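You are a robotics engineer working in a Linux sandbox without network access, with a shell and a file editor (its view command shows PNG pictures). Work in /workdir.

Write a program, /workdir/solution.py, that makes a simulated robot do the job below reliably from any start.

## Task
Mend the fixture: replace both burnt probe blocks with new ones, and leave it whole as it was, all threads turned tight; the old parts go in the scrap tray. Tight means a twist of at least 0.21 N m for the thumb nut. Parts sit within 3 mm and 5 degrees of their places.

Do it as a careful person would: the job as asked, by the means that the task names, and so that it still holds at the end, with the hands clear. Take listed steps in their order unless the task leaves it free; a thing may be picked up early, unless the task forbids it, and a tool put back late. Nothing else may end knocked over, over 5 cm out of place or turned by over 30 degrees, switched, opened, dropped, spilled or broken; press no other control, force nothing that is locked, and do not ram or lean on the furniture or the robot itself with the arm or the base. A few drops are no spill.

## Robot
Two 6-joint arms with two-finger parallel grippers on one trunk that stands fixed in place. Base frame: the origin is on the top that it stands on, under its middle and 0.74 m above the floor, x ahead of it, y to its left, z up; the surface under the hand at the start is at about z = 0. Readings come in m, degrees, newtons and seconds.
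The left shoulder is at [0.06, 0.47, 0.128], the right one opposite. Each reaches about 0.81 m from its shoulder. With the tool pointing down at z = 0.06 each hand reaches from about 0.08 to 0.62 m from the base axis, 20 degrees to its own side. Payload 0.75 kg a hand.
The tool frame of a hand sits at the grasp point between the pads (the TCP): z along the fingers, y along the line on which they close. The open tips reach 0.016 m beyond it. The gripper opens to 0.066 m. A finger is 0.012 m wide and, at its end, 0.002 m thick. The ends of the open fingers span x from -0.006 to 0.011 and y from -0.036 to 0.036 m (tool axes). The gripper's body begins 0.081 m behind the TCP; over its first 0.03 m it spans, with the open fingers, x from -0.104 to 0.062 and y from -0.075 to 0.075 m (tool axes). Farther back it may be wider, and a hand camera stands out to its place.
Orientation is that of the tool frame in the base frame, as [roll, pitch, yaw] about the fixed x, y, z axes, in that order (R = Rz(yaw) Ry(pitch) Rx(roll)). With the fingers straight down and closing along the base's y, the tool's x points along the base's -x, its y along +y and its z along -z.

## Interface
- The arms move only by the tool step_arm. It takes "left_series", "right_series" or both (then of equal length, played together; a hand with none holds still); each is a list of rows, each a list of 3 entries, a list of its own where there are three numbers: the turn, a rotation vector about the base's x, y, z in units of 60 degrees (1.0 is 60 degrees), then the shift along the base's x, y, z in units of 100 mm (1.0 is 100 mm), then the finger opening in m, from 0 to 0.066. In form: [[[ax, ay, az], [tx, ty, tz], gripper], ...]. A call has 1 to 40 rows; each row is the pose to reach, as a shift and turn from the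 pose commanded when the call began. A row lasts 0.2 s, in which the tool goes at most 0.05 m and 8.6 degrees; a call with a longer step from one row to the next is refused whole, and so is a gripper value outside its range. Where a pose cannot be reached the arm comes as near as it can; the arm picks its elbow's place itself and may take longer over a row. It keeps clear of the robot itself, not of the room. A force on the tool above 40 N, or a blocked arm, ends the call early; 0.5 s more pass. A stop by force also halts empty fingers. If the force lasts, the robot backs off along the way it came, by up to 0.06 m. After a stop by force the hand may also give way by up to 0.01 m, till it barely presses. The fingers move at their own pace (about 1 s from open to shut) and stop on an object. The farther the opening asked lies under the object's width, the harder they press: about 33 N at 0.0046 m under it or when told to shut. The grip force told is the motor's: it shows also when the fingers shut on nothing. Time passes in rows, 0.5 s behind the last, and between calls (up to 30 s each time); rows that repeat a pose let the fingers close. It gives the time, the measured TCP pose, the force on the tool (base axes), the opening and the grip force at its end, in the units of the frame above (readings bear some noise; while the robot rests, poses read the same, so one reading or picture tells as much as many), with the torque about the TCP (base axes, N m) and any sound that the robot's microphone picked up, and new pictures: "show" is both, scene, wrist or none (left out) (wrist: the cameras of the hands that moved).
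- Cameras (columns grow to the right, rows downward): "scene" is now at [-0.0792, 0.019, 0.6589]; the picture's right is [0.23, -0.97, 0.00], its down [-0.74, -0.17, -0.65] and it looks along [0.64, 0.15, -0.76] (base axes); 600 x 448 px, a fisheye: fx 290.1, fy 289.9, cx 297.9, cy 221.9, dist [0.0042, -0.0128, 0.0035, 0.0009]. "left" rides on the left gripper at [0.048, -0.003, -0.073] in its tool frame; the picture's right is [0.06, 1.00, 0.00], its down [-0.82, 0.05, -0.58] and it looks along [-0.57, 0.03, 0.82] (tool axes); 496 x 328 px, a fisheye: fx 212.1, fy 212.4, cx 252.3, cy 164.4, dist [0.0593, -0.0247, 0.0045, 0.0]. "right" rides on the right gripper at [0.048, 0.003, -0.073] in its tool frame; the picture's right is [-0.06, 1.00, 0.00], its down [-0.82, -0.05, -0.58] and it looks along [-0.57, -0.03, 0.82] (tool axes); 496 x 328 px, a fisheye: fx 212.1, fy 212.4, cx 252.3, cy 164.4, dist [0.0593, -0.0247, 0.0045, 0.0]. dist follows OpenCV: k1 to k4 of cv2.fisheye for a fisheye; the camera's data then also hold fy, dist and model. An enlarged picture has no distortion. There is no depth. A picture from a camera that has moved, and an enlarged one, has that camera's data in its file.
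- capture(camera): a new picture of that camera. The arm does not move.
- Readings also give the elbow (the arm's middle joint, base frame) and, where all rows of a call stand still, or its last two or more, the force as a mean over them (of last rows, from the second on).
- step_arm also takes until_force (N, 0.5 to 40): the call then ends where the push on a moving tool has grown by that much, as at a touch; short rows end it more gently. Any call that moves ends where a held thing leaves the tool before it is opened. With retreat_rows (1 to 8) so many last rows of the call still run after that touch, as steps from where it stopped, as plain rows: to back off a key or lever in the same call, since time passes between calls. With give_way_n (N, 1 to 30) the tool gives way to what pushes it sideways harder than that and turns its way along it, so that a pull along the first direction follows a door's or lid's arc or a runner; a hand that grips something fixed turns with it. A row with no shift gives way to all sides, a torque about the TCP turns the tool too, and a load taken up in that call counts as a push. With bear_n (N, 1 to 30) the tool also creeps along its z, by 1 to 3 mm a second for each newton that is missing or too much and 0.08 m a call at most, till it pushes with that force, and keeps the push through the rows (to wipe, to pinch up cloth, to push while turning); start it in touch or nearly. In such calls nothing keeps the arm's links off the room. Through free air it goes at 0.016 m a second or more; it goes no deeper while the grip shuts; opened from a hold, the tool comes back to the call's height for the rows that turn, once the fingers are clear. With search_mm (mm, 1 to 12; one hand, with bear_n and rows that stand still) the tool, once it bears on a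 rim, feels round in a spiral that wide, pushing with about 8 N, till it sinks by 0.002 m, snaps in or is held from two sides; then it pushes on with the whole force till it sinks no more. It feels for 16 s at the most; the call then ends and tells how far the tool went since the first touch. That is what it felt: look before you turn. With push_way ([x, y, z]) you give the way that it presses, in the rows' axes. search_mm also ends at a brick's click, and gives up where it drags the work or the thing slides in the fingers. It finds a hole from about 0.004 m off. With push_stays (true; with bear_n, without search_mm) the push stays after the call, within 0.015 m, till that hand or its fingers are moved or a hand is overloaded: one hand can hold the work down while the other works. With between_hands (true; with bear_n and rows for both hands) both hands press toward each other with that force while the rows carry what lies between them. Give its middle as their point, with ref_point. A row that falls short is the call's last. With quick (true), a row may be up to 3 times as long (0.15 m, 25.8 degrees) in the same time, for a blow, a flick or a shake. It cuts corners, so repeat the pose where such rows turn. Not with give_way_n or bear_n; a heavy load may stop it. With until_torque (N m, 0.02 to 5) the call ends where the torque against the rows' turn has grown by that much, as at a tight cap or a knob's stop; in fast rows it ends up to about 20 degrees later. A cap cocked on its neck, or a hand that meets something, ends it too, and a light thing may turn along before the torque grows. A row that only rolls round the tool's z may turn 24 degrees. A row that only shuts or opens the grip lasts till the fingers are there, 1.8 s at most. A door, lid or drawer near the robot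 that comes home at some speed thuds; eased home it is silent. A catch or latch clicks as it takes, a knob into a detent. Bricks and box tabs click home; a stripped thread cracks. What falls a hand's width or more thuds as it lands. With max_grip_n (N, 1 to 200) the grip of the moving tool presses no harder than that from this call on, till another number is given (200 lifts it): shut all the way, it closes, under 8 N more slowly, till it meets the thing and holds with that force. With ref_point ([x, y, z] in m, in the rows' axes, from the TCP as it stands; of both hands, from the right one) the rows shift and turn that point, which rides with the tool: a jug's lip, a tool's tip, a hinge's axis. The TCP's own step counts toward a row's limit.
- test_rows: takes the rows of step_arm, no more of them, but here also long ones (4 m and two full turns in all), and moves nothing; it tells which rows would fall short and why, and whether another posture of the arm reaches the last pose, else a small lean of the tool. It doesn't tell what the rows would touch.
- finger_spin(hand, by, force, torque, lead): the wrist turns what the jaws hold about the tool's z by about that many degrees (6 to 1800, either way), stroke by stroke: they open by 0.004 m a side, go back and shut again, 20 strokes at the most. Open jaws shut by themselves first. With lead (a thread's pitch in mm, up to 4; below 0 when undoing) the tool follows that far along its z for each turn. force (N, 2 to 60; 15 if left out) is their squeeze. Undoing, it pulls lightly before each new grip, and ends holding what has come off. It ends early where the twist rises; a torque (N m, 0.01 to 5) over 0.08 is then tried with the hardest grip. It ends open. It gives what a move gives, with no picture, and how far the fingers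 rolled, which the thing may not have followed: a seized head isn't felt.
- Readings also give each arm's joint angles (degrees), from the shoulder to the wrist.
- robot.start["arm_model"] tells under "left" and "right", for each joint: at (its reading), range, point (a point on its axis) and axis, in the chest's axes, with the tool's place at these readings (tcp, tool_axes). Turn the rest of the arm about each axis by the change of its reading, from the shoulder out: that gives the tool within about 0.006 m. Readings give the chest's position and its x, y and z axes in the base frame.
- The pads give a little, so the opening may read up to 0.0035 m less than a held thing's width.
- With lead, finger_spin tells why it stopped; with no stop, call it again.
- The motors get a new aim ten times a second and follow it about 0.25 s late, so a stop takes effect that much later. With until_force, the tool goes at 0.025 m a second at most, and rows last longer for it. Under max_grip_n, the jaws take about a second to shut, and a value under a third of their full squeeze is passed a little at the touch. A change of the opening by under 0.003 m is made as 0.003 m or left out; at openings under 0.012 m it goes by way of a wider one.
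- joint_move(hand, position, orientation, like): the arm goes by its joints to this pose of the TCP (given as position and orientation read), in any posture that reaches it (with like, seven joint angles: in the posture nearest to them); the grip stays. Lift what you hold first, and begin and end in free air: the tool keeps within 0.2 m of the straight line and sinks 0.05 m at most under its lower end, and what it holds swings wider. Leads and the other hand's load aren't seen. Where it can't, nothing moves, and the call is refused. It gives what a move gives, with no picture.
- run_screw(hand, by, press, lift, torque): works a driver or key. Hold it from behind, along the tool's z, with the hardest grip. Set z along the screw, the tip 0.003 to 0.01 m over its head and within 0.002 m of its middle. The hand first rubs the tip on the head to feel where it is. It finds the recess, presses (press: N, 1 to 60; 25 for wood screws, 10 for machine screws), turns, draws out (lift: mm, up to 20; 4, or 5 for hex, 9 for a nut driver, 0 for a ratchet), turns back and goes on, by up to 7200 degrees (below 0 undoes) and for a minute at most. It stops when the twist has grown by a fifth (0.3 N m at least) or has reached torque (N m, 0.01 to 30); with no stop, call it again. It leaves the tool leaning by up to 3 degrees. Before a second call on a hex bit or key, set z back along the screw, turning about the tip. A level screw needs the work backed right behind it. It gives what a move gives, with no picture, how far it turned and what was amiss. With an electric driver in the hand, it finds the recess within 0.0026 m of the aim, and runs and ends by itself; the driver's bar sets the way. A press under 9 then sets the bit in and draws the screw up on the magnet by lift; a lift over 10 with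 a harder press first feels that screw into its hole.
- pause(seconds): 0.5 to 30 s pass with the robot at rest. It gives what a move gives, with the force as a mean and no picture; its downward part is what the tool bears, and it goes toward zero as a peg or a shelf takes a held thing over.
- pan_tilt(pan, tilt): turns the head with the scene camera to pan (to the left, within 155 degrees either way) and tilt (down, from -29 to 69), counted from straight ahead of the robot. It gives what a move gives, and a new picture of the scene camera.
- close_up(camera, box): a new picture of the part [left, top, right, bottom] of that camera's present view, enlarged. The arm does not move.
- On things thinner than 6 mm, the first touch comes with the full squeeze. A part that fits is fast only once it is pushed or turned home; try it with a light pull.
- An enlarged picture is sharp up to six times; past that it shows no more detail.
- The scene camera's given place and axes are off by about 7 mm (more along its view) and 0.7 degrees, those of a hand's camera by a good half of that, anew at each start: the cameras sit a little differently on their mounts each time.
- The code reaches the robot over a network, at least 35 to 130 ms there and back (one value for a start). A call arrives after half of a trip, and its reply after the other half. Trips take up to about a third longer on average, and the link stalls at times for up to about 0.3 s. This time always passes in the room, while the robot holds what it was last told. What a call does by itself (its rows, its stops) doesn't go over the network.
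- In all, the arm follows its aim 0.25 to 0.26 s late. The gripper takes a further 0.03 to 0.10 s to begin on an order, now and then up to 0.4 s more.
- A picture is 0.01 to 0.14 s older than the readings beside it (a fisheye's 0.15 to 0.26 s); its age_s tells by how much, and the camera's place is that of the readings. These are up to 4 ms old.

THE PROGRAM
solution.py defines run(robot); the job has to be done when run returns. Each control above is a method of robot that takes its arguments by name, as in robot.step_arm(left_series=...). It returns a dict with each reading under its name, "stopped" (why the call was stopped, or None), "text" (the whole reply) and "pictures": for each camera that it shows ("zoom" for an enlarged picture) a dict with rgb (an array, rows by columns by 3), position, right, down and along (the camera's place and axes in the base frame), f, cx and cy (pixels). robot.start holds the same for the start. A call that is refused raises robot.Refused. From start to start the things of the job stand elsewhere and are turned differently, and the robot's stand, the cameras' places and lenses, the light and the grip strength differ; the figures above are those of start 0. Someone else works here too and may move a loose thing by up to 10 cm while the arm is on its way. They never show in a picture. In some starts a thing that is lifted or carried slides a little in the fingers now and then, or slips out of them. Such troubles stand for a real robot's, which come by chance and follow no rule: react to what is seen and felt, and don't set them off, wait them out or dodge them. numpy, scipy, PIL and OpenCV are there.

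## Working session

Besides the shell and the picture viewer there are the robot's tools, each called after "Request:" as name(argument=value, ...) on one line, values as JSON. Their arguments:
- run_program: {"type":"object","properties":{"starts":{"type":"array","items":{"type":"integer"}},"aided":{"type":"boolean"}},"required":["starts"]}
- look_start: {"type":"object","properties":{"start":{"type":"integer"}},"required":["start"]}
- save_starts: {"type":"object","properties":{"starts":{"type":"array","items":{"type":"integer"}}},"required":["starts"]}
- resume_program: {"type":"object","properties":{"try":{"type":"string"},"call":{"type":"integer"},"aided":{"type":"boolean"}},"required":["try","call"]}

Start 0 reads:
time_s: 0.0
left_position: [0.3002, 0.4703, 0.3123]
left_orientation: [-180.0, -0.6, 179.9]
left_wrist_force: [-0.3, 0.7, -0.3]
left_wrist_torque: [-0.01, -0.03, 0.03]
left_grip_width: 0.066
left_finger_force: 0.1
left_joint angles: [-0.1, -19.9, 0.0, 94.1, 0.0, 106.4, -0.2]
left_elbow: [0.0141, 0.47, 0.43]
right_position: [0.2982, -0.4408, 0.3171]
right_orientation: [-179.9, -0.7, -179.9]
right_wrist_force: [-1.1, 0.0, 1.8]
right_wrist_torque: [0.02, 0.0, -0.01]
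right_grip_width: 0.066
right_finger_force: 0.0
right_joint angles: [7.0, -19.7, 0.0, 93.1, 0.0, 107.4, 6.9]
right_elbow: [0.0149, -0.4759, 0.4311]
chest position: [0.0, -0.0, 0.128]
chest axes: [[1.0, 0.0004, 0.0], [-0.0004, 1.0, 0.0], [0.0, 0.0, 1.0]]
head pan, tilt: [13.2, 49.2]
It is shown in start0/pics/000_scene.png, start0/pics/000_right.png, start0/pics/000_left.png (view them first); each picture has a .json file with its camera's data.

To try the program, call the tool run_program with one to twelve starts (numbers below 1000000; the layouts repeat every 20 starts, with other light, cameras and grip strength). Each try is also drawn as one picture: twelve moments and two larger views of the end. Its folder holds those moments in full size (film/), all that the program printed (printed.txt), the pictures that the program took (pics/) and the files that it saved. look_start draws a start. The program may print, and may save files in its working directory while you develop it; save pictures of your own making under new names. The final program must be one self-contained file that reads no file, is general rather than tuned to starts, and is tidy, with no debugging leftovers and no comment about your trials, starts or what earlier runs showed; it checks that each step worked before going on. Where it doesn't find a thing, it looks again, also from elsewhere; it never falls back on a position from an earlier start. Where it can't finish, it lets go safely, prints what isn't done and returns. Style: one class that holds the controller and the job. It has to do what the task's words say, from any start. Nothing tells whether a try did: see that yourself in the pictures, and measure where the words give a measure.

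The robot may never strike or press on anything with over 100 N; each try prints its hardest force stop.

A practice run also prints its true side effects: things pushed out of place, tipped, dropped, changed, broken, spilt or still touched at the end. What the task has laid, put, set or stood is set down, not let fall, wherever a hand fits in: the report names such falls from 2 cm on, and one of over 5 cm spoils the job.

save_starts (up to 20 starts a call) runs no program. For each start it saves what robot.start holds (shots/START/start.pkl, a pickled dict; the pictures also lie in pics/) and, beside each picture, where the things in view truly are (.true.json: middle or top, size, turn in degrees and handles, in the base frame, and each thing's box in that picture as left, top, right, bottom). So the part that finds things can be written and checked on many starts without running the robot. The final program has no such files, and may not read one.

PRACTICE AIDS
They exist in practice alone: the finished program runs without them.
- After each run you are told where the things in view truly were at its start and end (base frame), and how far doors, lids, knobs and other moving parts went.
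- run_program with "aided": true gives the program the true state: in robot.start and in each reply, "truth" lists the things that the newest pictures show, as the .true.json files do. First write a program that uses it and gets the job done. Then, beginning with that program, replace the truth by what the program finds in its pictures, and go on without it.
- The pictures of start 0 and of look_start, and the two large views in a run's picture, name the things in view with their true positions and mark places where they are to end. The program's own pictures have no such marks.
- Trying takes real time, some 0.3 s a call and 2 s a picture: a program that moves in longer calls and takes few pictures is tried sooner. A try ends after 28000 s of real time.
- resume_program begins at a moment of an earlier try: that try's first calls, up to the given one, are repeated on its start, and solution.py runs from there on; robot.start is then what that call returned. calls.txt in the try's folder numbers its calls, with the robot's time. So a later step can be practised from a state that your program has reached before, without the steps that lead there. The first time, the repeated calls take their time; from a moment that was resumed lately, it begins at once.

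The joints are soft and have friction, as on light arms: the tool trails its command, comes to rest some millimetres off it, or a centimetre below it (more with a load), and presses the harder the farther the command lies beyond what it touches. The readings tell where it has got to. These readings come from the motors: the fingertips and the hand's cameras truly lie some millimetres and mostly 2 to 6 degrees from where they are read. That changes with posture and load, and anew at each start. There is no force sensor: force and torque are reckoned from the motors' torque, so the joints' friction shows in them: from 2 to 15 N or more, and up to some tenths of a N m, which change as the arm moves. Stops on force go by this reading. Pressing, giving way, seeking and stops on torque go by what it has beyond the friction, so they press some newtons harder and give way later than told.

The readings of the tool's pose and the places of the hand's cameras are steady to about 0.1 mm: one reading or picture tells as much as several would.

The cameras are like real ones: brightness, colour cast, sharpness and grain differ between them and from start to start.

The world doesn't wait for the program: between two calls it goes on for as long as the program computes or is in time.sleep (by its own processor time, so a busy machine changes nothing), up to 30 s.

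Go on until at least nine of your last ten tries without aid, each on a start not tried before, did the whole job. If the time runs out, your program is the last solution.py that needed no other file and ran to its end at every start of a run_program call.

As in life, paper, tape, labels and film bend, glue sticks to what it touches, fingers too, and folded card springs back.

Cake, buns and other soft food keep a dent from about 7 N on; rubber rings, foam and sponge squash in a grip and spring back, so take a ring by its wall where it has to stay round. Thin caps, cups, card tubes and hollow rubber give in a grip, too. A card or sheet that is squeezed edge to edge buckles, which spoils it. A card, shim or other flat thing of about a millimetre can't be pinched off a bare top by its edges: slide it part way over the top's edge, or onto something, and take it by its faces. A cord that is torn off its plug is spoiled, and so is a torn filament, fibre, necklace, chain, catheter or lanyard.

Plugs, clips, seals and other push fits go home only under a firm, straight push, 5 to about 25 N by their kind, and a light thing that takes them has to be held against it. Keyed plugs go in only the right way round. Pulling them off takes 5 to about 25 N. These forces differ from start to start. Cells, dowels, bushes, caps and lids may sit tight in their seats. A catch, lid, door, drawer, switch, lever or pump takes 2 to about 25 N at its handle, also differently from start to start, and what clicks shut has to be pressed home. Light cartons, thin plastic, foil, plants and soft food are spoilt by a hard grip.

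```bash
cd /workdir; ls -laR . | head -50; cat start0/pics/*.json
```

```text
.:
total 16
drwxr-xr-x  4 agent agent 4096 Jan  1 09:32 .
drwxr-xr-x 22 root  root  4096 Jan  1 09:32 ..
drwxr-xr-x  2 agent agent 4096 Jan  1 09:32 pics
drwxr-xr-x  3 agent agent 4096 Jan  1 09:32 start0

./pics:
total 8
drwxr-xr-x 2 agent agent 4096 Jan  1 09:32 .
drwxr-xr-x 4 agent agent 4096 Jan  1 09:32 ..

./start0:
total 12
drwxr-xr-x 3 agent agent 4096 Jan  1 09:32 .
drwxr-xr-x 4 agent agent 4096 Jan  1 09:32 ..
drwxr-xr-x 2 agent agent 4096 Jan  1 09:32 pics

./start0/pics:
total 812
drwxr-xr-x 2 agent agent   4096 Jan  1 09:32 .
drwxr-xr-x 3 agent agent   4096 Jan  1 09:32 ..
-rw-r--r-- 1 agent agent    269 Jan  1  1970 000_left.json
-rw-r--r-- 1 agent agent 211205 Jan  1  1970 000_left.png
-rw-r--r-- 1 agent agent    272 Jan  1  1970 000_right.json
-rw-r--r-- 1 agent agent 207125 Jan  1  1970 000_right.png
-rw-r--r-- 1 agent agent    274 Jan  1  1970 000_scene.json
-rw-r--r-- 1 agent agent 385390 Jan  1  1970 000_scene.png
{"position": [0.2534, 0.4669, 0.3856], "right": [-0.057, 0.9984, 0.0013], "down": [0.8226, 0.0463, 0.5668], "along": [0.5658, 0.0334, -0.8239], "f": 212.1, "cx": 252.3, "cy": 164.4, "fy": 212.4, "dist": [0.0593, -0.0247, 0.0045, 0.0], "model": "fisheye", "age_s": 0.19}{"position": [0.251, -0.4369, 0.3915], "right": [0.059, 0.9982, -0.0021], "down": [0.8232, -0.0475, 0.5658], "along": [0.5647, -0.0352, -0.8245], "f": 212.1, "cx": 252.3, "cy": 164.4, "fy": 212.4, "dist": [0.0593, -0.0247, 0.0045, 0.0], "model": "fisheye", "age_s": 0.178}{"position": [-0.0792, 0.019, 0.6589], "right": [0.2292, -0.9734, 0.0], "down": [-0.7371, -0.1736, -0.6531], "along": [0.6357, 0.1497, -0.7573], "f": 290.1, "cx": 297.9, "cy": 221.9, "fy": 289.9, "dist": [0.0042, -0.0128, 0.0035, 0.0009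], "model": "fisheye", "age_s": 0.211}
```

View /workdir/start0/pics/000_scene.png

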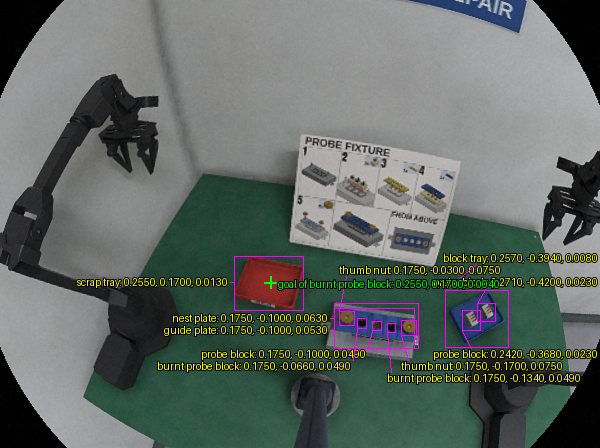

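View /workdir/start0/pics/000_right.png

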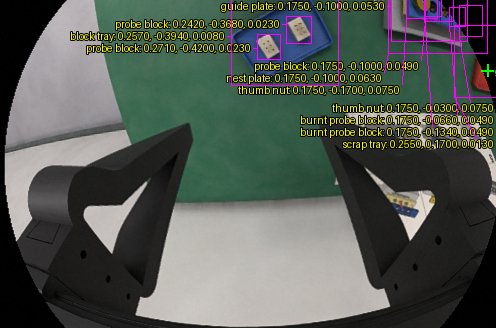

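View /workdir/start0/pics/000_left.png

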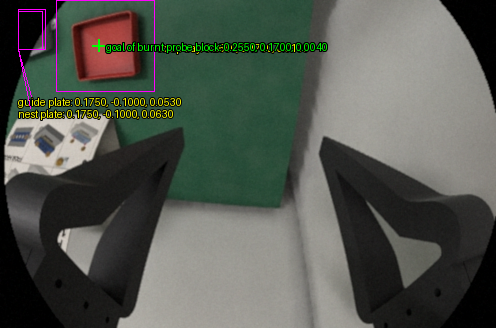

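Request:
save_starts(starts=[0,1,2,3,4,5,6,7,8,9,10,11,12,13,14,15,16,17,18,19])

```text
shots/0: start.pkl, pics/000_scene.true.json, pics/000_right.true.json, pics/000_left.true.json
shots/1: start.pkl, pics/000_scene.true.json, pics/000_right.true.json, pics/000_left.true.json
shots/2: start.pkl, pics/000_scene.true.json, pics/000_right.true.json, pics/000_left.true.json
shots/3: start.pkl, pics/000_scene.true.json, pics/000_right.true.json, pics/000_left.true.json
shots/4: start.pkl, pics/000_scene.true.json, pics/000_right.true.json, pics/000_left.true.json
shots/5: start.pkl, pics/000_scene.true.json, pics/000_right.true.json, pics/000_left.true.json
shots/6: start.pkl, pics/000_scene.true.json, pics/000_right.true.json, pics/000_left.true.json
shots/7: start.pkl, pics/000_scene.true.json, pics/000_right.true.json, pics/000_left.true.json
shots/8: start.pkl, pics/000_scene.true.json, pics/000_right.true.json, pics/000_left.true.json
shots/9: start.pkl, pics/000_scene.true.json, pics/000_right.true.json, pics/000_left.true.json
shots/10: start.pkl, pics/000_scene.true.json, pics/000_right.true.json, pics/000_left.true.json
shots/11: start.pkl, pics/000_scene.true.json, pics/000_right.true.json, pics/000_left.true.json
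shots/12: start.pkl, pics/000_scene.true.json, pics/000_right.true.json, pics/000_left.true.json
shots/13: start.pkl, pics/000_scene.true.json, pics/000_right.true.json, pics/000_left.true.json
shots/14: start.pkl, pics/000_scene.true.json, pics/000_right.true.json, pics/000_left.true.json
shots/15: start.pkl, pics/000_scene.true.json, pics/000_right.true.json, pics/000_left.true.json
shots/16: start.pkl, pics/000_scene.true.json, pics/000_right.true.json, pics/000_left.true.json
shots/17: start.pkl, pics/000_scene.true.json, pics/000_right.true.json, pics/000_left.true.json
shots/18: start.pkl, pics/000_scene.true.json, pics/000_right.true.json, pics/000_left.true.json
shots/19: start.pkl, pics/000_scene.true.json, pics/000_right.true.json, pics/000_left.true.json
```

```bash
cd /workdir; cat > solution.py <<'EOF'
import numpy as np
from PIL import Image
def run(robot):
    s = robot.start
    for k,v in s.items():
        if k not in ('pictures',): print(k, ':', v)
    print(dir(robot))
    for i,box in enumerate([[280,125,470,275],[295,140,380,205],[375,150,465,220],[285,190,375,260],[370,200,460,270],[320,290,430,370],[440,280,520,355]]):
        r = robot.close_up(camera='scene', box=box)
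        p = r['pictures']['zoom']
        print({k:v for k,v in p.items() if k!='rgb'}, p['rgb'].shape)
        print(r['text'])
        Image.fromarray(p['rgb']).save(f'z{i}.png')
EOF
nproc; free -g; python3 -c "import cv2,scipy,numpy;print(cv2.__version__,scipy.__version__,numpy.__version__)"; pip list 2>/dev/null
```

```text
2
               total        used        free      shared  buff/cache   available
Mem:               3           0           3           0           0           3
Swap:              0           0           0
4.12.0 1.16.1 2.3.5
```

Request:
run_program(starts=[0], aided=true)

```text
start 0: the program ran to its end; ended at 2 s after 7 calls; force stops 0; side effects: none; picture: runs/002_start0/film.png
truly, at the start (base frame, m): probe block middle [0.242, -0.368, 0.023], turned -62.0 degrees; probe block middle [0.175, -0.1, 0.049], turned -90.0 degrees; probe block middle [0.271, -0.42, 0.023], turned -62.0 degrees; guide plate middle [0.175, -0.1, 0.053], turned -90.0 degrees; nest plate middle [0.175, -0.1, 0.063], turned -90.0 degrees; thumb nut middle [0.175, -0.03, 0.075], turned -90.0 degrees; thumb nut middle [0.175, -0.17, 0.075], turned -90.0 degrees; burnt probe block middle [0.175, -0.066, 0.049], turned -90.0 degrees; burnt probe block middle [0.175, -0.134, 0.049], turned -90.0 degrees; scrap tray inside top [0.255, 0.17, 0.004], turned -90.0 degrees; block tray middle [0.257, -0.394, 0.008], turned -62.0 degrees; scrap tray middle [0.255, 0.17, 0.013], turned -90.0 degrees
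truly, at the end (base frame, m): probe block middle [0.242, -0.368, 0.023], turned -62.0 degrees; probe block middle [0.175, -0.1, 0.049], turned -90.0 degrees; probe block middle [0.271, -0.42, 0.023], turned -62.0 degrees; guide plate middle [0.175, -0.1, 0.053], turned -90.0 degrees; nest plate middle [0.175, -0.1, 0.063], turned -90.0 degrees; thumb nut middle [0.175, -0.03, 0.075], turned -90.0 degrees; thumb nut middle [0.175, -0.17, 0.075], turned -90.0 degrees; burnt probe block middle [0.175, -0.066, 0.049], turned -90.0 degrees; burnt probe block middle [0.175, -0.134, 0.049], turned -90.0 degrees; scrap tray inside top [0.255, 0.17, 0.004], turned -90.0 degrees; block tray middle [0.257, -0.394, 0.008], turned -62.0 degrees; scrap tray middle [0.255, 0.17, 0.013], turned -90.0 degrees
ct__', '__dir__', '__doc__', '__eq__', '__firstlineno__', '__format__', '__ge__', '__getattr__', '__getattribute__', '__getstate__', '__gt__', '__hash__', '__init__', '__init_subclass__', '__le__', '__lt__', '__module__', '__ne__', '__new__', '__reduce__', '__reduce_ex__', '__repr__', '__setattr__', '__sizeof__', '__static_attributes__', '__str__', '__subclasshook__', '__weakref__', '_answer', '_n', 'start']
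{'position': array([-0.0791,  0.019 ,  0.6589]), 'right': array([ 0.229 , -0.9734,  0.    ]), 'down': array([-0.7371, -0.1734, -0.6531]), 'along': array([ 0.6358,  0.1495, -0.7573]), 'f': 778.8, 'cx': 49.7, 'cy': 372.6, 'age_s': 0.218} (600, 600, 3)
2.68 times; it has an f, cx and cy of its own
{'position': array([-0.0791,  0.019 ,  0.6589]), 'right': array([ 0.2288, -0.9735,  0.    ]), 'down': array([-0.7372, -0.1733, -0.6531]), 'along': array([ 0.6358,  0.1495, -0.7573]), 'f': 1938.5, 'cx': 19.9, 'cy': 646.1, 'age_s': 0.213} (600, 600, 3)
6.68 times; it has an f, cx and cy of its own
{'position': array([-0.0791,  0.019 ,  0.6589]), 'right': array([ 0.2289, -0.9735,  0.    ]), 'down': array([-0.7372, -0.1733, -0.6531]), 'along': array([ 0.6358,  0.1495, -0.7573]), 'f': 1523.8, 'cx': -414.8, 'cy': 523.2, 'age_s': 0.192} (600, 600, 3)
5.25 times; it has an f, cx and cy of its own
{'position': array([-0.0791,  0.019 ,  0.6589]), 'right': array([ 0.2289, -0.9735,  0.    ]), 'down': array([-0.7372, -0.1733, -0.6531]), 'along': array([ 0.6358,  0.1495, -0.7573]), 'f': 1883.7, 'cx': 83.8, 'cy': 278.6, 'age_s': 0.204} (600, 600, 3)
6.49 times; it has an f, cx and cy of its own
{'position': array([-0.0791,  0.019 ,  0.6589]), 'right': array([ 0.2289, -0.9735,  0.    ]), 'down': array([-0.7372, -0.1733, -0.6531]), 'along': array([ 0.6358,  0.1495, -0.7573]), 'f': 1587.4, 'cx': -403.5, 'cy': 217.9, 'age_s': 0.216} (600, 600, 3)
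5.47 times; it has an f, cx and cy of its own
{'position': array([-0.0791,  0.019 ,  0.6589]), 'right': array([ 0.2289, -0.9735,  0.    ]), 'down': array([-0.7372, -0.1733, -0.6531]), 'along': array([ 0.6358,  0.1495, -0.7573]), 'f': 1289.2, 'cx': -100.6, 'cy': -247.6, 'age_s': 0.219} (600, 600, 3)
4.44 times; it has an f, cx and cy of its own
{'position': array([-0.0791,  0.019 ,  0.6589]), 'right': array([ 0.2289, -0.9735,  0.    ]), 'down': array([-0.7372, -0.1733, -0.6531]), 'along': array([ 0.6358,  0.1495, -0.7573]), 'f': 1134.4, 'cx': -614.0, 'cy': -189.8, 'age_s': 0.221} (600, 600, 3)
3.91 times; it has an f, cx and cy of its own
```

```bash
cd /workdir; ls -R runs | head -60; cat runs/002_start0/printed.txt; cat runs/002_start0/calls.txt; cat shots/0/pics/000_scene.true.json
```

```text
runs:
002_start0

runs/002_start0:
calls.txt
film
film.png
pics
printed.txt
solution.py
z0.png
z1.png
z2.png
z3.png
z4.png
z5.png
z6.png

runs/002_start0/film:
00_0s.png
01_0s.png
02_0s.png
03_0s.png
04_0s.png
05_0s.png
06_2s.png
07_2s.png
08_2s.png
09_2s.png
10_2s.png
11_2s.png

runs/002_start0/pics:
000_left.json
000_left.png
000_right.json
000_right.png
000_scene.json
000_scene.png
001_zoom.json
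001_zoom.png
002_zoom.json
002_zoom.png
003_zoom.json
003_zoom.png
004_zoom.json
004_zoom.png
005_zoom.json
005_zoom.png
006_zoom.json
006_zoom.png
007_zoom.json
007_zoom.png
stopped : None
text : time_s: 0.0
left_position: [0.3002, 0.4703, 0.3123]
left_orientation: [-180.0, -0.6, 179.9]
left_wrist_force: [-0.3, 0.7, -0.3]
left_wrist_torque: [-0.01, -0.03, 0.03]
left_grip_width: 0.066
left_finger_force: 0.1
left_joint angles: [-0.1, -19.9, 0.0, 94.1, 0.0, 106.4, -0.2]
left_elbow: [0.0141, 0.47, 0.43]
right_position: [0.2982, -0.4408, 0.3171]
right_orientation: [-179.9, -0.7, -179.9]
right_wrist_force: [-1.1, 0.0, 1.8]
right_wrist_torque: [0.02, 0.0, -0.01]
right_grip_width: 0.066
right_finger_force: 0.0
right_joint angles: [7.0, -19.7, 0.0, 93.1, 0.0, 107.4, 6.9]
right_elbow: [0.0149, -0.4759, 0.4311]
chest position: [0.0, -0.0, 0.128]
chest axes: [[1.0, 0.0004, 0.0], [-0.0004, 1.0, 0.0], [0.0, 0.0, 1.0]]
head pan, tilt: [13.2, 49.2]
time_s : 0.0
left_position : [0.3002, 0.4703, 0.3123]
left_orientation : [-180.0, -0.6, 179.9]
left_wrist_force : [-0.3, 0.7, -0.3]
left_wrist_torque : [-0.01, -0.03, 0.03]
left_grip_width : 0.066
left_finger_force : 0.1
left_joint angles : [-0.1, -19.9, 0.0, 94.1, 0.0, 106.4, -0.2]
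left_elbow : [0.0141, 0.47, 0.43]
right_position : [0.2982, -0.4408, 0.3171]
right_orientation : [-179.9, -0.7, -179.9]
right_wrist_force : [-1.1, 0.0, 1.8]
right_wrist_torque : [0.02, 0.0, -0.01]
right_grip_width : 0.066
right_finger_force : 0.0
right_joint angles : [7.0, -19.7, 0.0, 93.1, 0.0, 107.4, 6.9]
right_elbow : [0.0149, -0.4759, 0.4311]
chest position : [0.0, -0.0, 0.128]
chest axes : [[1.0, 0.0004, 0.0], [-0.0004, 1.0, 0.0], [0.0, 0.0, 1.0]]
head pan, tilt : [13.2, 49.2]
truth : [{'name': 'probe block', 'centre': [0.242, -0.368, 0.023], 'size': [0.024, 0.036, 0.038], 'yaw': -62.0, 'tilt': 0, 'foot_top_z': [0.004, 0.042]}, {'name': 'probe block', 'centre': [0.175, -0.1, 0.049], 'size': [0.024, 0.036, 0.038], 'yaw': -90.0, 'tilt': 0, 'foot_top_z': [0.03, 0.068]}, {'name': 'probe block', 'centre': [0.271, -0.42, 0.023], 'size': [0.024, 0.036, 0.038], 'yaw': -62.0, 'tilt': 0, 'foot_top_z': [0.004, 0.042]}, {'name': 'guide plate', 'centre': [0.175, -0.1, 0.053], 'size': [0.176, 0.05, 0.008], 'yaw': -90.0, 'tilt': 0, 'foot_top_z': [0.049, 0.057]}, {'name': 'nest plate', 'centre': [0.175, -0.1, 0.063], 'size': [0.176, 0.054, 0.012], 'yaw': -90.0, 'tilt': 0, 'foot_top_z': [0.057, 0.069]}, {'name': 'thumb nut', 'centre': [0.175, -0.03, 0.075], 'size': [0.03, 0.03, 0.016], 'yaw': -90.0, 'tilt': 0, 'foot_top_z': [0.067, 0.083]}, {'name': 'thumb nut', 'centre': [0.175, -0.17, 0.075], 'size': [0.03, 0.03, 0.016], 'yaw': -90.0, 'tilt': 0, 'foot_top_z': [0.067, 0.083]}, {'name': 'burnt probe block', 'centre': [0.175, -0.066, 0.049], 'size': [0.024, 0.036, 0.038], 'yaw': -90.0, 'tilt': 0, 'foot_top_z': [0.03, 0.068]}, {'name': 'burnt probe block', 'centre': [0.175, -0.134, 0.049], 'size': [0.024, 0.036, 0.038], 'yaw': -90.0, 'tilt': 0, 'foot_top_z': [0.03, 0.068]}, {'name': 'scrap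 tray inside', 'top': [0.255, 0.17, 0.004], 'size': [0.142, 0.112], 'yaw': -90.0}, {'name': 'block tray', 'centre': [0.257, -0.394, 0.008], 'size': [0.15, 0.1, 0.016], 'yaw': -62.0, 'tilt': 0, 'foot_top_z': [0.0, 0.016]}, {'name': 'scrap tray', 'centre': [0.255, 0.17, 0.013], 'size': [0.15, 0.12, 0.025], 'yaw': -90.0, 'tilt': 0, 'foot_top_z': [0.0, 0.025]}]
arm_model : {'left': {'at': [-0.06, -19.88, 0.01, 94.11, 0.0, 106.41, -0.24], 'range': [[-175.0, 175.0], [-104.0, 70.0], [0.0, 0.0], [2.0, 178.0], [-175.0, 175.0], [-105.0, 126.0], [-175.0, 175.0]], 'point': [[0.06, 0.47, -0.048], [0.06, 0.47, 0.0], [0.06, 0.47, 0.0], [0.014, 0.4699, 0.3024], [0.2064, 0.4702, 0.3568], [0.3027, 0.4703, 0.3839], [0.3015, 0.4703, 0.2792]], 'axis': [[0.0, 0.0, -1.0], [-0.0011, 1.0, 0.0], [0.0, 0.0, 0.0], [-0.0011, 1.0, 0.0], [-0.9624, -0.0011, -0.2718], [-0.0011, 1.0, 0.0], [0.0112, 0.0, 0.9999]], 'slides': [False, False, False, False, False, False, False], 'tcp': [0.3005, 0.4703, 0.1842], 'tool_axes': [[-0.9999, 0.0023, 0.0104], [0.0023, 1.0, 0.0], [-0.0104, 0.0, -0.9999]]}, 'right': {'at': [6.99, -19.75, 0.0, 93.05, -0.05, 107.42, 6.86], 'range': [[-175.0, 175.0], [-104.0, 70.0], [0.0, 0.0], [2.0, 178.0], [-175.0, 175.0], [-105.0, 126.0], [-175.0, 175.0]], 'point': [[0.06, -0.47, -0.048], [0.06, -0.47, 0.0], [0.06, -0.47, 0.0], [0.015, -0.4755, 0.3025], [0.2052, -0.4522, 0.36], [0.3003, -0.4405, 0.3887], [0.299, -0.4408, 0.284]], 'axis': [[0.0, 0.0, 1.0], [-0.1217, 0.9926, 0.0], [0.0, 0.0, 0.0], [-0.1217, 0.9926, 0.0], [0.9507, 0.1166, 0.2873], [-0.1215, 0.9926, -0.0008], [-0.0124, -0.0024, -0.9999]], 'slides': [False, False, False, False, False, False, False], 'tcp': [0.2978, -0.441, 0.189], 'tool_axes': [[-0.9999, -0.0013, 0.0116], [-0.0013, 1.0, -0.0023], [-0.0116, -0.0024, -0.9999]]}}
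['Refused', '__class__', '__copy__', '__deepcopy__', '__delattr__', '__dict__', '__dir__', '__doc__', '__eq__', '__firstlineno__', '__format__', '__ge__', '__getattr__', '__getattribute__', '__getstate__', '__gt__', '__hash__', '__init__', '__init_subclass__', '__le__', '__lt__', '__module__', '__ne__', '__new__', '__reduce__', '__reduce_ex__', '__repr__', '__setattr__', '__sizeof__', '__static_attributes__', '__str__', '__subclasshook__', '__weakref__', '_answer', '_n', 'start']
{'position': array([-0.0791,  0.019 ,  0.6589]), 'right': array([ 0.229 , -0.9734,  0.    ]), 'down': array([-0.7371, -0.1734, -0.6531]), 'along': array([ 0.6358,  0.1495, -0.7573]), 'f': 778.8, 'cx': 49.7, 'cy': 372.6, 'age_s': 0.218} (600, 600, 3)
2.68 times; it has an f, cx and cy of its own
{'position': array([-0.0791,  0.019 ,  0.6589]), 'right': array([ 0.2288, -0.9735,  0.    ]), 'down': array([-0.7372, -0.1733, -0.6531]), 'along': array([ 0.6358,  0.1495, -0.7573]), 'f': 1938.5, 'cx': 19.9, 'cy': 646.1, 'age_s': 0.213} (600, 600, 3)
6.68 times; it has an f, cx and cy of its own
{'position': array([-0.0791,  0.019 ,  0.6589]), 'right': array([ 0.2289, -0.9735,  0.    ]), 'down': array([-0.7372, -0.1733, -0.6531]), 'along': array([ 0.6358,  0.1495, -0.7573]), 'f': 1523.8, 'cx': -414.8, 'cy': 523.2, 'age_s': 0.192} (600, 600, 3)
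5.25 times; it has an f, cx and cy of its own
{'position': array([-0.0791,  0.019 ,  0.6589]), 'right': array([ 0.2289, -0.9735,  0.    ]), 'down': array([-0.7372, -0.1733, -0.6531]), 'along': array([ 0.6358,  0.1495, -0.7573]), 'f': 1883.7, 'cx': 83.8, 'cy': 278.6, 'age_s': 0.204} (600, 600, 3)
6.49 times; it has an f, cx and cy of its own
{'position': array([-0.0791,  0.019 ,  0.6589]), 'right': array([ 0.2289, -0.9735,  0.    ]), 'down': array([-0.7372, -0.1733, -0.6531]), 'along': array([ 0.6358,  0.1495, -0.7573]), 'f': 1587.4, 'cx': -403.5, 'cy': 217.9, 'age_s': 0.216} (600, 600, 3)
5.47 times; it has an f, cx and cy of its own
{'position': array([-0.0791,  0.019 ,  0.6589]), 'right': array([ 0.2289, -0.9735,  0.    ]), 'down': array([-0.7372, -0.1733, -0.6531]), 'along': array([ 0.6358,  0.1495, -0.7573]), 'f': 1289.2, 'cx': -100.6, 'cy': -247.6, 'age_s': 0.219} (600, 600, 3)
4.44 times; it has an f, cx and cy of its own
{'position': array([-0.0791,  0.019 ,  0.6589]), 'right': array([ 0.2289, -0.9735,  0.    ]), 'down': array([-0.7372, -0.1733, -0.6531]), 'along': array([ 0.6358,  0.1495, -0.7573]), 'f': 1134.4, 'cx': -614.0, 'cy': -189.8, 'age_s': 0.221} (600, 600, 3)
3.91 times; it has an f, cx and cy of its own
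1 0.0 s close_up
2 0.4 s close_up
3 0.7 s close_up
4 0.9 s close_up
5 1.2 s close_up
6 1.5 s close_up
7 1.8 s close_up
{"time_s": 0.0, "things": [{"name": "probe block", "centre": [0.242, -0.368, 0.023], "size": [0.024, 0.036, 0.038], "yaw": -62.0, "tilt": 0, "foot_top_z": [0.004, 0.042], "box": [462, 310, 480, 330]}, {"name": "probe block", "centre": [0.175, -0.1, 0.049], "size": [0.024, 0.036, 0.038], "yaw": -90.0, "tilt": 0, "foot_top_z": [0.03, 0.068], "box": [372, 321, 381, 330]}, {"name": "probe block", "centre": [0.271, -0.42, 0.023], "size": [0.024, 0.036, 0.038], "yaw": -62.0, "tilt": 0, "foot_top_z": [0.004, 0.042], "box": [477, 303, 495, 321]}, {"name": "guide plate", "centre": [0.175, -0.1, 0.053], "size": [0.176, 0.05, 0.008], "yaw": -90.0, "tilt": 0, "foot_top_z": [0.049, 0.057], "box": [334, 308, 414, 348]}, {"name": "nest plate", "centre": [0.175, -0.1, 0.063], "size": [0.176, 0.054, 0.012], "yaw": -90.0, "tilt": 0, "foot_top_z": [0.057, 0.069], "box": [334, 303, 418, 348]}, {"name": "thumb nut", "centre": [0.175, -0.03, 0.075], "size": [0.03, 0.03, 0.016], "yaw": -90.0, "tilt": 0, "foot_top_z": [0.067, 0.083], "box": [339, 311, 354, 325]}, {"name": "thumb nut", "centre": [0.175, -0.17, 0.075], "size": [0.03, 0.03, 0.016], "yaw": -90.0, "tilt": 0, "foot_top_z": [0.067, 0.083], "box": [401, 320, 416, 335]}, {"name": "burnt probe block", "centre": [0.175, -0.066, 0.049], "size": [0.024, 0.036, 0.038], "yaw": -90.0, "tilt": 0, "foot_top_z": [0.03, 0.068], "box": [357, 318, 366, 328]}, {"name": "burnt probe block", "centre": [0.175, -0.134, 0.049], "size": [0.024, 0.036, 0.038], "yaw": -90.0, "tilt": 0, "foot_top_z": [0.03, 0.068], "box": [387, 323, 395, 332]}, {"name": "scrap tray inside", "top": [0.255, 0.17, 0.004], "size": [0.142, 0.112], "yaw": -90.0}, {"name":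 "block tray", "centre": [0.257, -0.394, 0.008], "size": [0.15, 0.1, 0.016], "yaw": -62.0, "tilt": 0, "foot_top_z": [0.0, 0.016], "box": [445, 290, 508, 347]}, {"name": "scrap tray", "centre": [0.255, 0.17, 0.013], "size": [0.15, 0.12, 0.025], "yaw": -90.0, "tilt": 0, "foot_top_z": [0.0, 0.025], "box": [234, 256, 303, 310]}]}
```

View /workdir/runs/002_start0/z0.png

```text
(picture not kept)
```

View /workdir/runs/002_start0/z1.png

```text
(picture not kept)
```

View /workdir/runs/002_start0/z2.png

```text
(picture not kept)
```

View /workdir/runs/002_start0/z3.png

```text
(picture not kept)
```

View /workdir/runs/002_start0/z4.png

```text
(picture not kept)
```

View /workdir/runs/002_start0/z5.png

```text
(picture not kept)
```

View /workdir/runs/002_start0/z6.png

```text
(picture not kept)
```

View /workdir/runs/002_start0/film.png

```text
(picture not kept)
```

```bash
cd /workdir; cat > tmp.py <<'EOF'
import pickle, json, numpy as np
from PIL import Image
ims=[]
for s in range(20):
    st=pickle.load(open(f'shots/{s}/start.pkl','rb'))
    t=json.load(open(f'shots/{s}/pics/000_scene.true.json'))['things']
    print(s, st['head pan, tilt'], st['pictures']['scene']['position'], st['left_position'], st['right_position'], st['arm_model']['left']['point'][1], st['chest position'])
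    for x in t:
        print('    ',x['name'],x.get('centre',x.get('top')),x['size'],x['yaw'])  if x['name'] not in ('guide plate','scrap tray inside') else None
    ims.append(st['pictures']['scene']['rgb'])
for k in range(2):
    W=np.zeros((448*3,600*4,3),np.uint8)
    for i,im in enumerate(ims[k*10:k*10+10]):
        W[(i//4)*448:(i//4)*448+im.shape[0],(i%4)*600:(i%4)*600+im.shape[1]]=im
    Image.fromarray(W).save(f'pics/all{k}.png')
EOF
python3 tmp.py | head -120
```

```text
0 [13.2, 49.2] [-0.0792  0.019   0.6589] [0.3002, 0.4703, 0.3123] [0.2982, -0.4408, 0.3171] [0.06, 0.47, 0.0] [0.0, -0.0, 0.128]
     probe block [0.242, -0.368, 0.023] [0.024, 0.036, 0.038] -62.0
     probe block [0.175, -0.1, 0.049] [0.024, 0.036, 0.038] -90.0
     probe block [0.271, -0.42, 0.023] [0.024, 0.036, 0.038] -62.0
     nest plate [0.175, -0.1, 0.063] [0.176, 0.054, 0.012] -90.0
     thumb nut [0.175, -0.03, 0.075] [0.03, 0.03, 0.016] -90.0
     thumb nut [0.175, -0.17, 0.075] [0.03, 0.03, 0.016] -90.0
     burnt probe block [0.175, -0.066, 0.049] [0.024, 0.036, 0.038] -90.0
     burnt probe block [0.175, -0.134, 0.049] [0.024, 0.036, 0.038] -90.0
     block tray [0.257, -0.394, 0.008] [0.15, 0.1, 0.016] -62.0
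     scrap tray [0.255, 0.17, 0.013] [0.15, 0.12, 0.025] -90.0
1 [14.4, 37.8] [-0.07    0.0231  0.6766] [0.2883, 0.0114, 0.2424] [0.2809, -0.2142, 0.2903] [0.06, 0.47, 0.0] [0.0, 0.0, 0.128]
     probe block [0.339, -0.281, 0.023] [0.024, 0.036, 0.038] -108.0
     probe block [0.275, -0.05, 0.049] [0.024, 0.036, 0.038] -90.0
     probe block [0.32, -0.338, 0.023] [0.024, 0.036, 0.038] -108.0
     nest plate [0.275, -0.05, 0.063] [0.176, 0.054, 0.012] -90.0
     thumb nut [0.275, 0.02, 0.075] [0.03, 0.03, 0.016] -90.0
     thumb nut [0.275, -0.12, 0.075] [0.03, 0.03, 0.016] -90.0
     burnt probe block [0.275, -0.016, 0.049] [0.024, 0.036, 0.038] -90.0
     burnt probe block [0.275, -0.084, 0.049] [0.024, 0.036, 0.038] -90.0
     block tray [0.329, -0.309, 0.008] [0.15, 0.1, 0.016] -108.0
     scrap tray [0.355, 0.22, 0.013] [0.15, 0.12, 0.025] -90.0
     leaflet [0.606, -0.04, 0.133] [0.42, 0.193, 0.265] -90.0
2 [14.6, 61.3] [-0.0932  0.0174  0.6429] [0.3959, 0.4694, 0.2399] [0.3759, -0.3539, 0.245] [0.06, 0.47, 0.0] [0.0001, -0.0001, 0.1281]
     probe block [0.301, -0.314, 0.023] [0.024, 0.036, 0.038] -97.0
     probe block [0.325, -0.1, 0.049] [0.024, 0.036, 0.038] -90.0
     probe block [0.294, -0.374, 0.023] [0.024, 0.036, 0.038] -97.0
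     nest plate [0.325, -0.1, 0.063] [0.176, 0.054, 0.012] -90.0
     thumb nut [0.325, -0.03, 0.075] [0.03, 0.03, 0.016] -90.0
     thumb nut [0.325, -0.17, 0.075] [0.03, 0.03, 0.016] -90.0
     burnt probe block [0.325, -0.066, 0.049] [0.024, 0.036, 0.038] -90.0
     burnt probe block [0.325, -0.134, 0.049] [0.024, 0.036, 0.038] -90.0
     block tray [0.298, -0.344, 0.008] [0.15, 0.1, 0.016] -97.0
     leaflet [0.592, -0.185, 0.133] [0.42, 0.193, 0.265] -89.0
     scrap tray [0.405, 0.17, 0.013] [0.15, 0.12, 0.025] -90.0
3 [-18.4, 43.3] [-0.076  -0.028   0.6679] [0.3421, 0.0834, 0.2429] [0.3291, -0.2576, 0.2765] [0.06, 0.47, 0.0] [-0.0001, 0.0, 0.128]
     probe block [0.219, -0.233, 0.023] [0.024, 0.036, 0.038] -122.0
     probe block [0.225, 0.0, 0.049] [0.024, 0.036, 0.038] -90.0
     probe block [0.187, -0.284, 0.023] [0.024, 0.036, 0.038] -122.0
     nest plate [0.225, 0.0, 0.063] [0.176, 0.054, 0.012] -90.0
     thumb nut [0.225, 0.07, 0.075] [0.03, 0.03, 0.016] -90.0
     thumb nut [0.225, -0.07, 0.075] [0.03, 0.03, 0.016] -90.0
     burnt probe block [0.225, 0.034, 0.049] [0.024, 0.036, 0.038] -90.0
     burnt probe block [0.225, -0.034, 0.049] [0.024, 0.036, 0.038] -90.0
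     leaflet [0.515, -0.091, 0.133] [0.42, 0.193, 0.265] -100.0
     scrap tray [0.305, 0.27, 0.013] [0.15, 0.12, 0.025] -90.0
     block tray [0.203, -0.259, 0.008] [0.15, 0.1, 0.016] -122.0
4 [14.2, 58.0] [-0.0889  0.0179  0.6471] [0.3256, 0.1355, 0.2437] [0.307, -0.174, 0.2667] [0.06, 0.47, 0.0] [-0.0, 0.0, 0.1279]
     probe block [0.386, -0.211, 0.023] [0.024, 0.036, 0.038] -93.0
     probe block [0.325, 0.0, 0.049] [0.024, 0.036, 0.038] -90.0
     probe block [0.383, -0.271, 0.023] [0.024, 0.036, 0.038] -93.0
     nest plate [0.325, 0.0, 0.063] [0.176, 0.054, 0.012] -90.0
     thumb nut [0.325, 0.07, 0.075] [0.03, 0.03, 0.016] -90.0
     thumb nut [0.325, -0.07, 0.075] [0.03, 0.03, 0.016] -90.0
     burnt probe block [0.325, 0.034, 0.049] [0.024, 0.036, 0.038] -90.0
     burnt probe block [0.325, -0.034, 0.049] [0.024, 0.036, 0.038] -90.0
     block tray [0.384, -0.241, 0.008] [0.15, 0.1, 0.016] -93.0
     scrap tray [0.405, 0.27, 0.013] [0.15, 0.12, 0.025] -90.0
     leaflet [0.61, -0.016, 0.133] [0.42, 0.193, 0.265] -81.0
5 [15.9, 45.9] [-0.0771  0.0236  0.6638] [0.3002, 0.4707, 0.3121] [0.3025, -0.3544, 0.3176] [0.06, 0.47, 0.0] [0.0001, 0.0, 0.1279]
     probe block [0.229, -0.28, 0.023] [0.024, 0.036, 0.038] -76.0
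     probe block [0.175, -0.05, 0.049] [0.024, 0.036, 0.038] -90.0
     probe block [0.243, -0.339, 0.023] [0.024, 0.036, 0.038] -76.0
     nest plate [0.175, -0.05, 0.063] [0.176, 0.054, 0.012] -90.0
     thumb nut [0.175, 0.02, 0.075] [0.03, 0.03, 0.016] -90.0
     thumb nut [0.175, -0.12, 0.075] [0.03, 0.03, 0.016] -90.0
     burnt probe block [0.175, -0.016, 0.049] [0.024, 0.036, 0.038] -90.0
     burnt probe block [0.175, -0.084, 0.049] [0.024, 0.036, 0.038] -90.0
     block tray [0.236, -0.31, 0.008] [0.15, 0.1, 0.016] -76.0
     leaflet [0.496, -0.129, 0.133] [0.42, 0.193, 0.265] -89.0
     scrap tray [0.255, 0.22, 0.013] [0.15, 0.12, 0.025] -90.0
6 [7.4, 67.2] [-0.0995  0.0078  0.6362] [0.3005, 0.4698, 0.3248] [0.3233, -0.4858, 0.3476] [0.06, 0.47, 0.0] [0.0, 0.0001, 0.1281]
     probe block [0.31, -0.333, 0.023] [0.024, 0.036, 0.038] -64.0
     probe block [0.225, -0.1, 0.049] [0.024, 0.036, 0.038] -90.0
     probe block [0.336, -0.387, 0.023] [0.024, 0.036, 0.038] -64.0
     nest plate [0.225, -0.1, 0.063] [0.176, 0.054, 0.012] -90.0
     thumb nut [0.225, -0.03, 0.075] [0.03, 0.03, 0.016] -90.0
     thumb nut [0.225, -0.17, 0.075] [0.03, 0.03, 0.016] -90.0
     burnt probe block [0.225, -0.066, 0.049] [0.024, 0.036, 0.038] -90.0
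     burnt probe block [0.225, -0.134, 0.049] [0.024, 0.036, 0.038] -90.0
     block tray [0.323, -0.36, 0.008] [0.15, 0.1, 0.016] -64.0
     scrap tray [0.305, 0.17, 0.013] [0.15, 0.12, 0.025] -90.0
7 [-25.9, 68.8] [-0.107  -0.0256  0.6346] [0.3961, 0.471, 0.2658] [0.3647, -0.3659, 0.2716] [0.06, 0.47, 0.0] [-0.0001, 0.0002, 0.1281]
     probe block [0.273, -0.329, 0.023] [0.024, 0.036, 0.038] -107.0
     probe block [0.255, -0.386, 0.023] [0.024, 0.036, 0.038] -107.0
     nest plate [0.175, -0.05, 0.063] [0.176, 0.054, 0.012] -90.0
     thumb nut [0.175, 0.02, 0.075] [0.03, 0.03, 0.016] -90.0
     thumb nut [0.175, -0.12, 0.075] [0.03, 0.03, 0.016] -90.0
     block tray [0.264, -0.357, 0.008] [0.15, 0.1, 0.016] -107.0
     leaflet [0.504, -0.102, 0.133] [0.42, 0.193, 0.265] -87.0
     scrap tray [0.255, 0.22, 0.013] [0.15, 0.12, 0.025] -90.0
8 [1.9, 68.8] [-0.1012  0.002   0.6346] [0.288, 0.0095, 0.2422] [0.376, -0.3345, 0.2446] [0.06, 0.47, 0.0] [-0.0001, -0.0, 0.1281]
     probe block [0.184, -0.281, 0.023] [0.024, 0.036, 0.038] -126.0
     probe block [0.225, -0.05, 0.049] [0.024, 0.036, 0.038] -90.0
     probe block [0.149, -0.33, 0.023] [0.024, 0.036, 0.038] -126.0
     nest plate [0.225, -0.05, 0.063] [0.176, 0.054, 0.012] -90.0
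     thumb nut [0.225, 0.02, 0.075] [0.03, 0.03, 0.016] -90.0
     thumb nut [0.225, -0.12, 0.075] [0.03, 0.03, 0.016] -90.0
     burnt probe block [0.225, -0.016, 0.049] [0.024, 0.036, 0.038] -90.0
     burnt probe block [0.225, -0.084, 0.049] [0.024, 0.036, 0.038] -90.0
     leaflet [0.504, -0.163, 0.133] [0.42, 0.193, 0.265] -98.0
     block tray [0.166, -0.305, 0.008] [0.15, 0.1, 0.016] -126.0
     scrap tray [0.305, 0.22, 0.013] [0.15, 0.12, 0.025] -90.0
9 [15.4, 60.7] [-0.0927  0.0185  0.6436] [0.3211, 0.1449, 0.2436] [0.3377, -0.1012, 0.243] [0.06, 0.47, 0.0] [-0.0, -0.0001, 0.128]
     probe block [0.078, -0.185, 0.023] [0.024, 0.036, 0.038] -91.0
     probe block [0.125, 0.05, 0.049] [0.024, 0.036, 0.038] -90.0
     probe block [0.077, -0.245, 0.023] [0.024, 0.036, 0.038] -91.0
     nest plate [0.125, 0.05, 0.063] [0.176, 0.054, 0.012] -90.0
     thumb nut [0.125, 0.12, 0.075] [0.03, 0.03, 0.016] -90.0
     thumb nut [0.125, -0.02, 0.075] [0.03, 0.03, 0.016] -90.0
     burnt probe block [0.125, 0.084, 0.049] [0.024, 0.036, 0.038] -90.0
     burnt probe block [0.125, 0.016, 0.049] [0.024, 0.036, 0.038] -90.0
     leaflet [0.431, 0.138, 0.133] [0.42, 0.193, 0.265] -80.0
     scrap tray [0.205, 0.32, 0.013] [0.15, 0.12, 0.025] -90.0
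     block tray [0.078, -0.215, 0.008] [0.15, 0.1, 0.016] -91.0
10 [25.0, 50.3] [-0.0858  0.0345  0.6574] [0.3353, 0.1098, 0.2433] [0.3129, -0.1634, 0.2436] [0.06, 0.47, 0.0] [-0.0001, 0.0002, 0.1278]
     probe block [0.169, -0.248, 0.023] [0.024, 0.036, 0.038] -103.0
     probe block [0.125, 0.05, 0.049] [0.024, 0.036, 0.038] -90.0
     probe block [0.156, -0.306, 0.023] [0.024, 0.036, 0.038] -103.0
     nest plate [0.125, 0.05, 0.063] [0.176, 0.054, 0.012] -90.0Exception ignored on flushing sys.stdout:
BrokenPipeError: [Errno 32] Broken pipe
```

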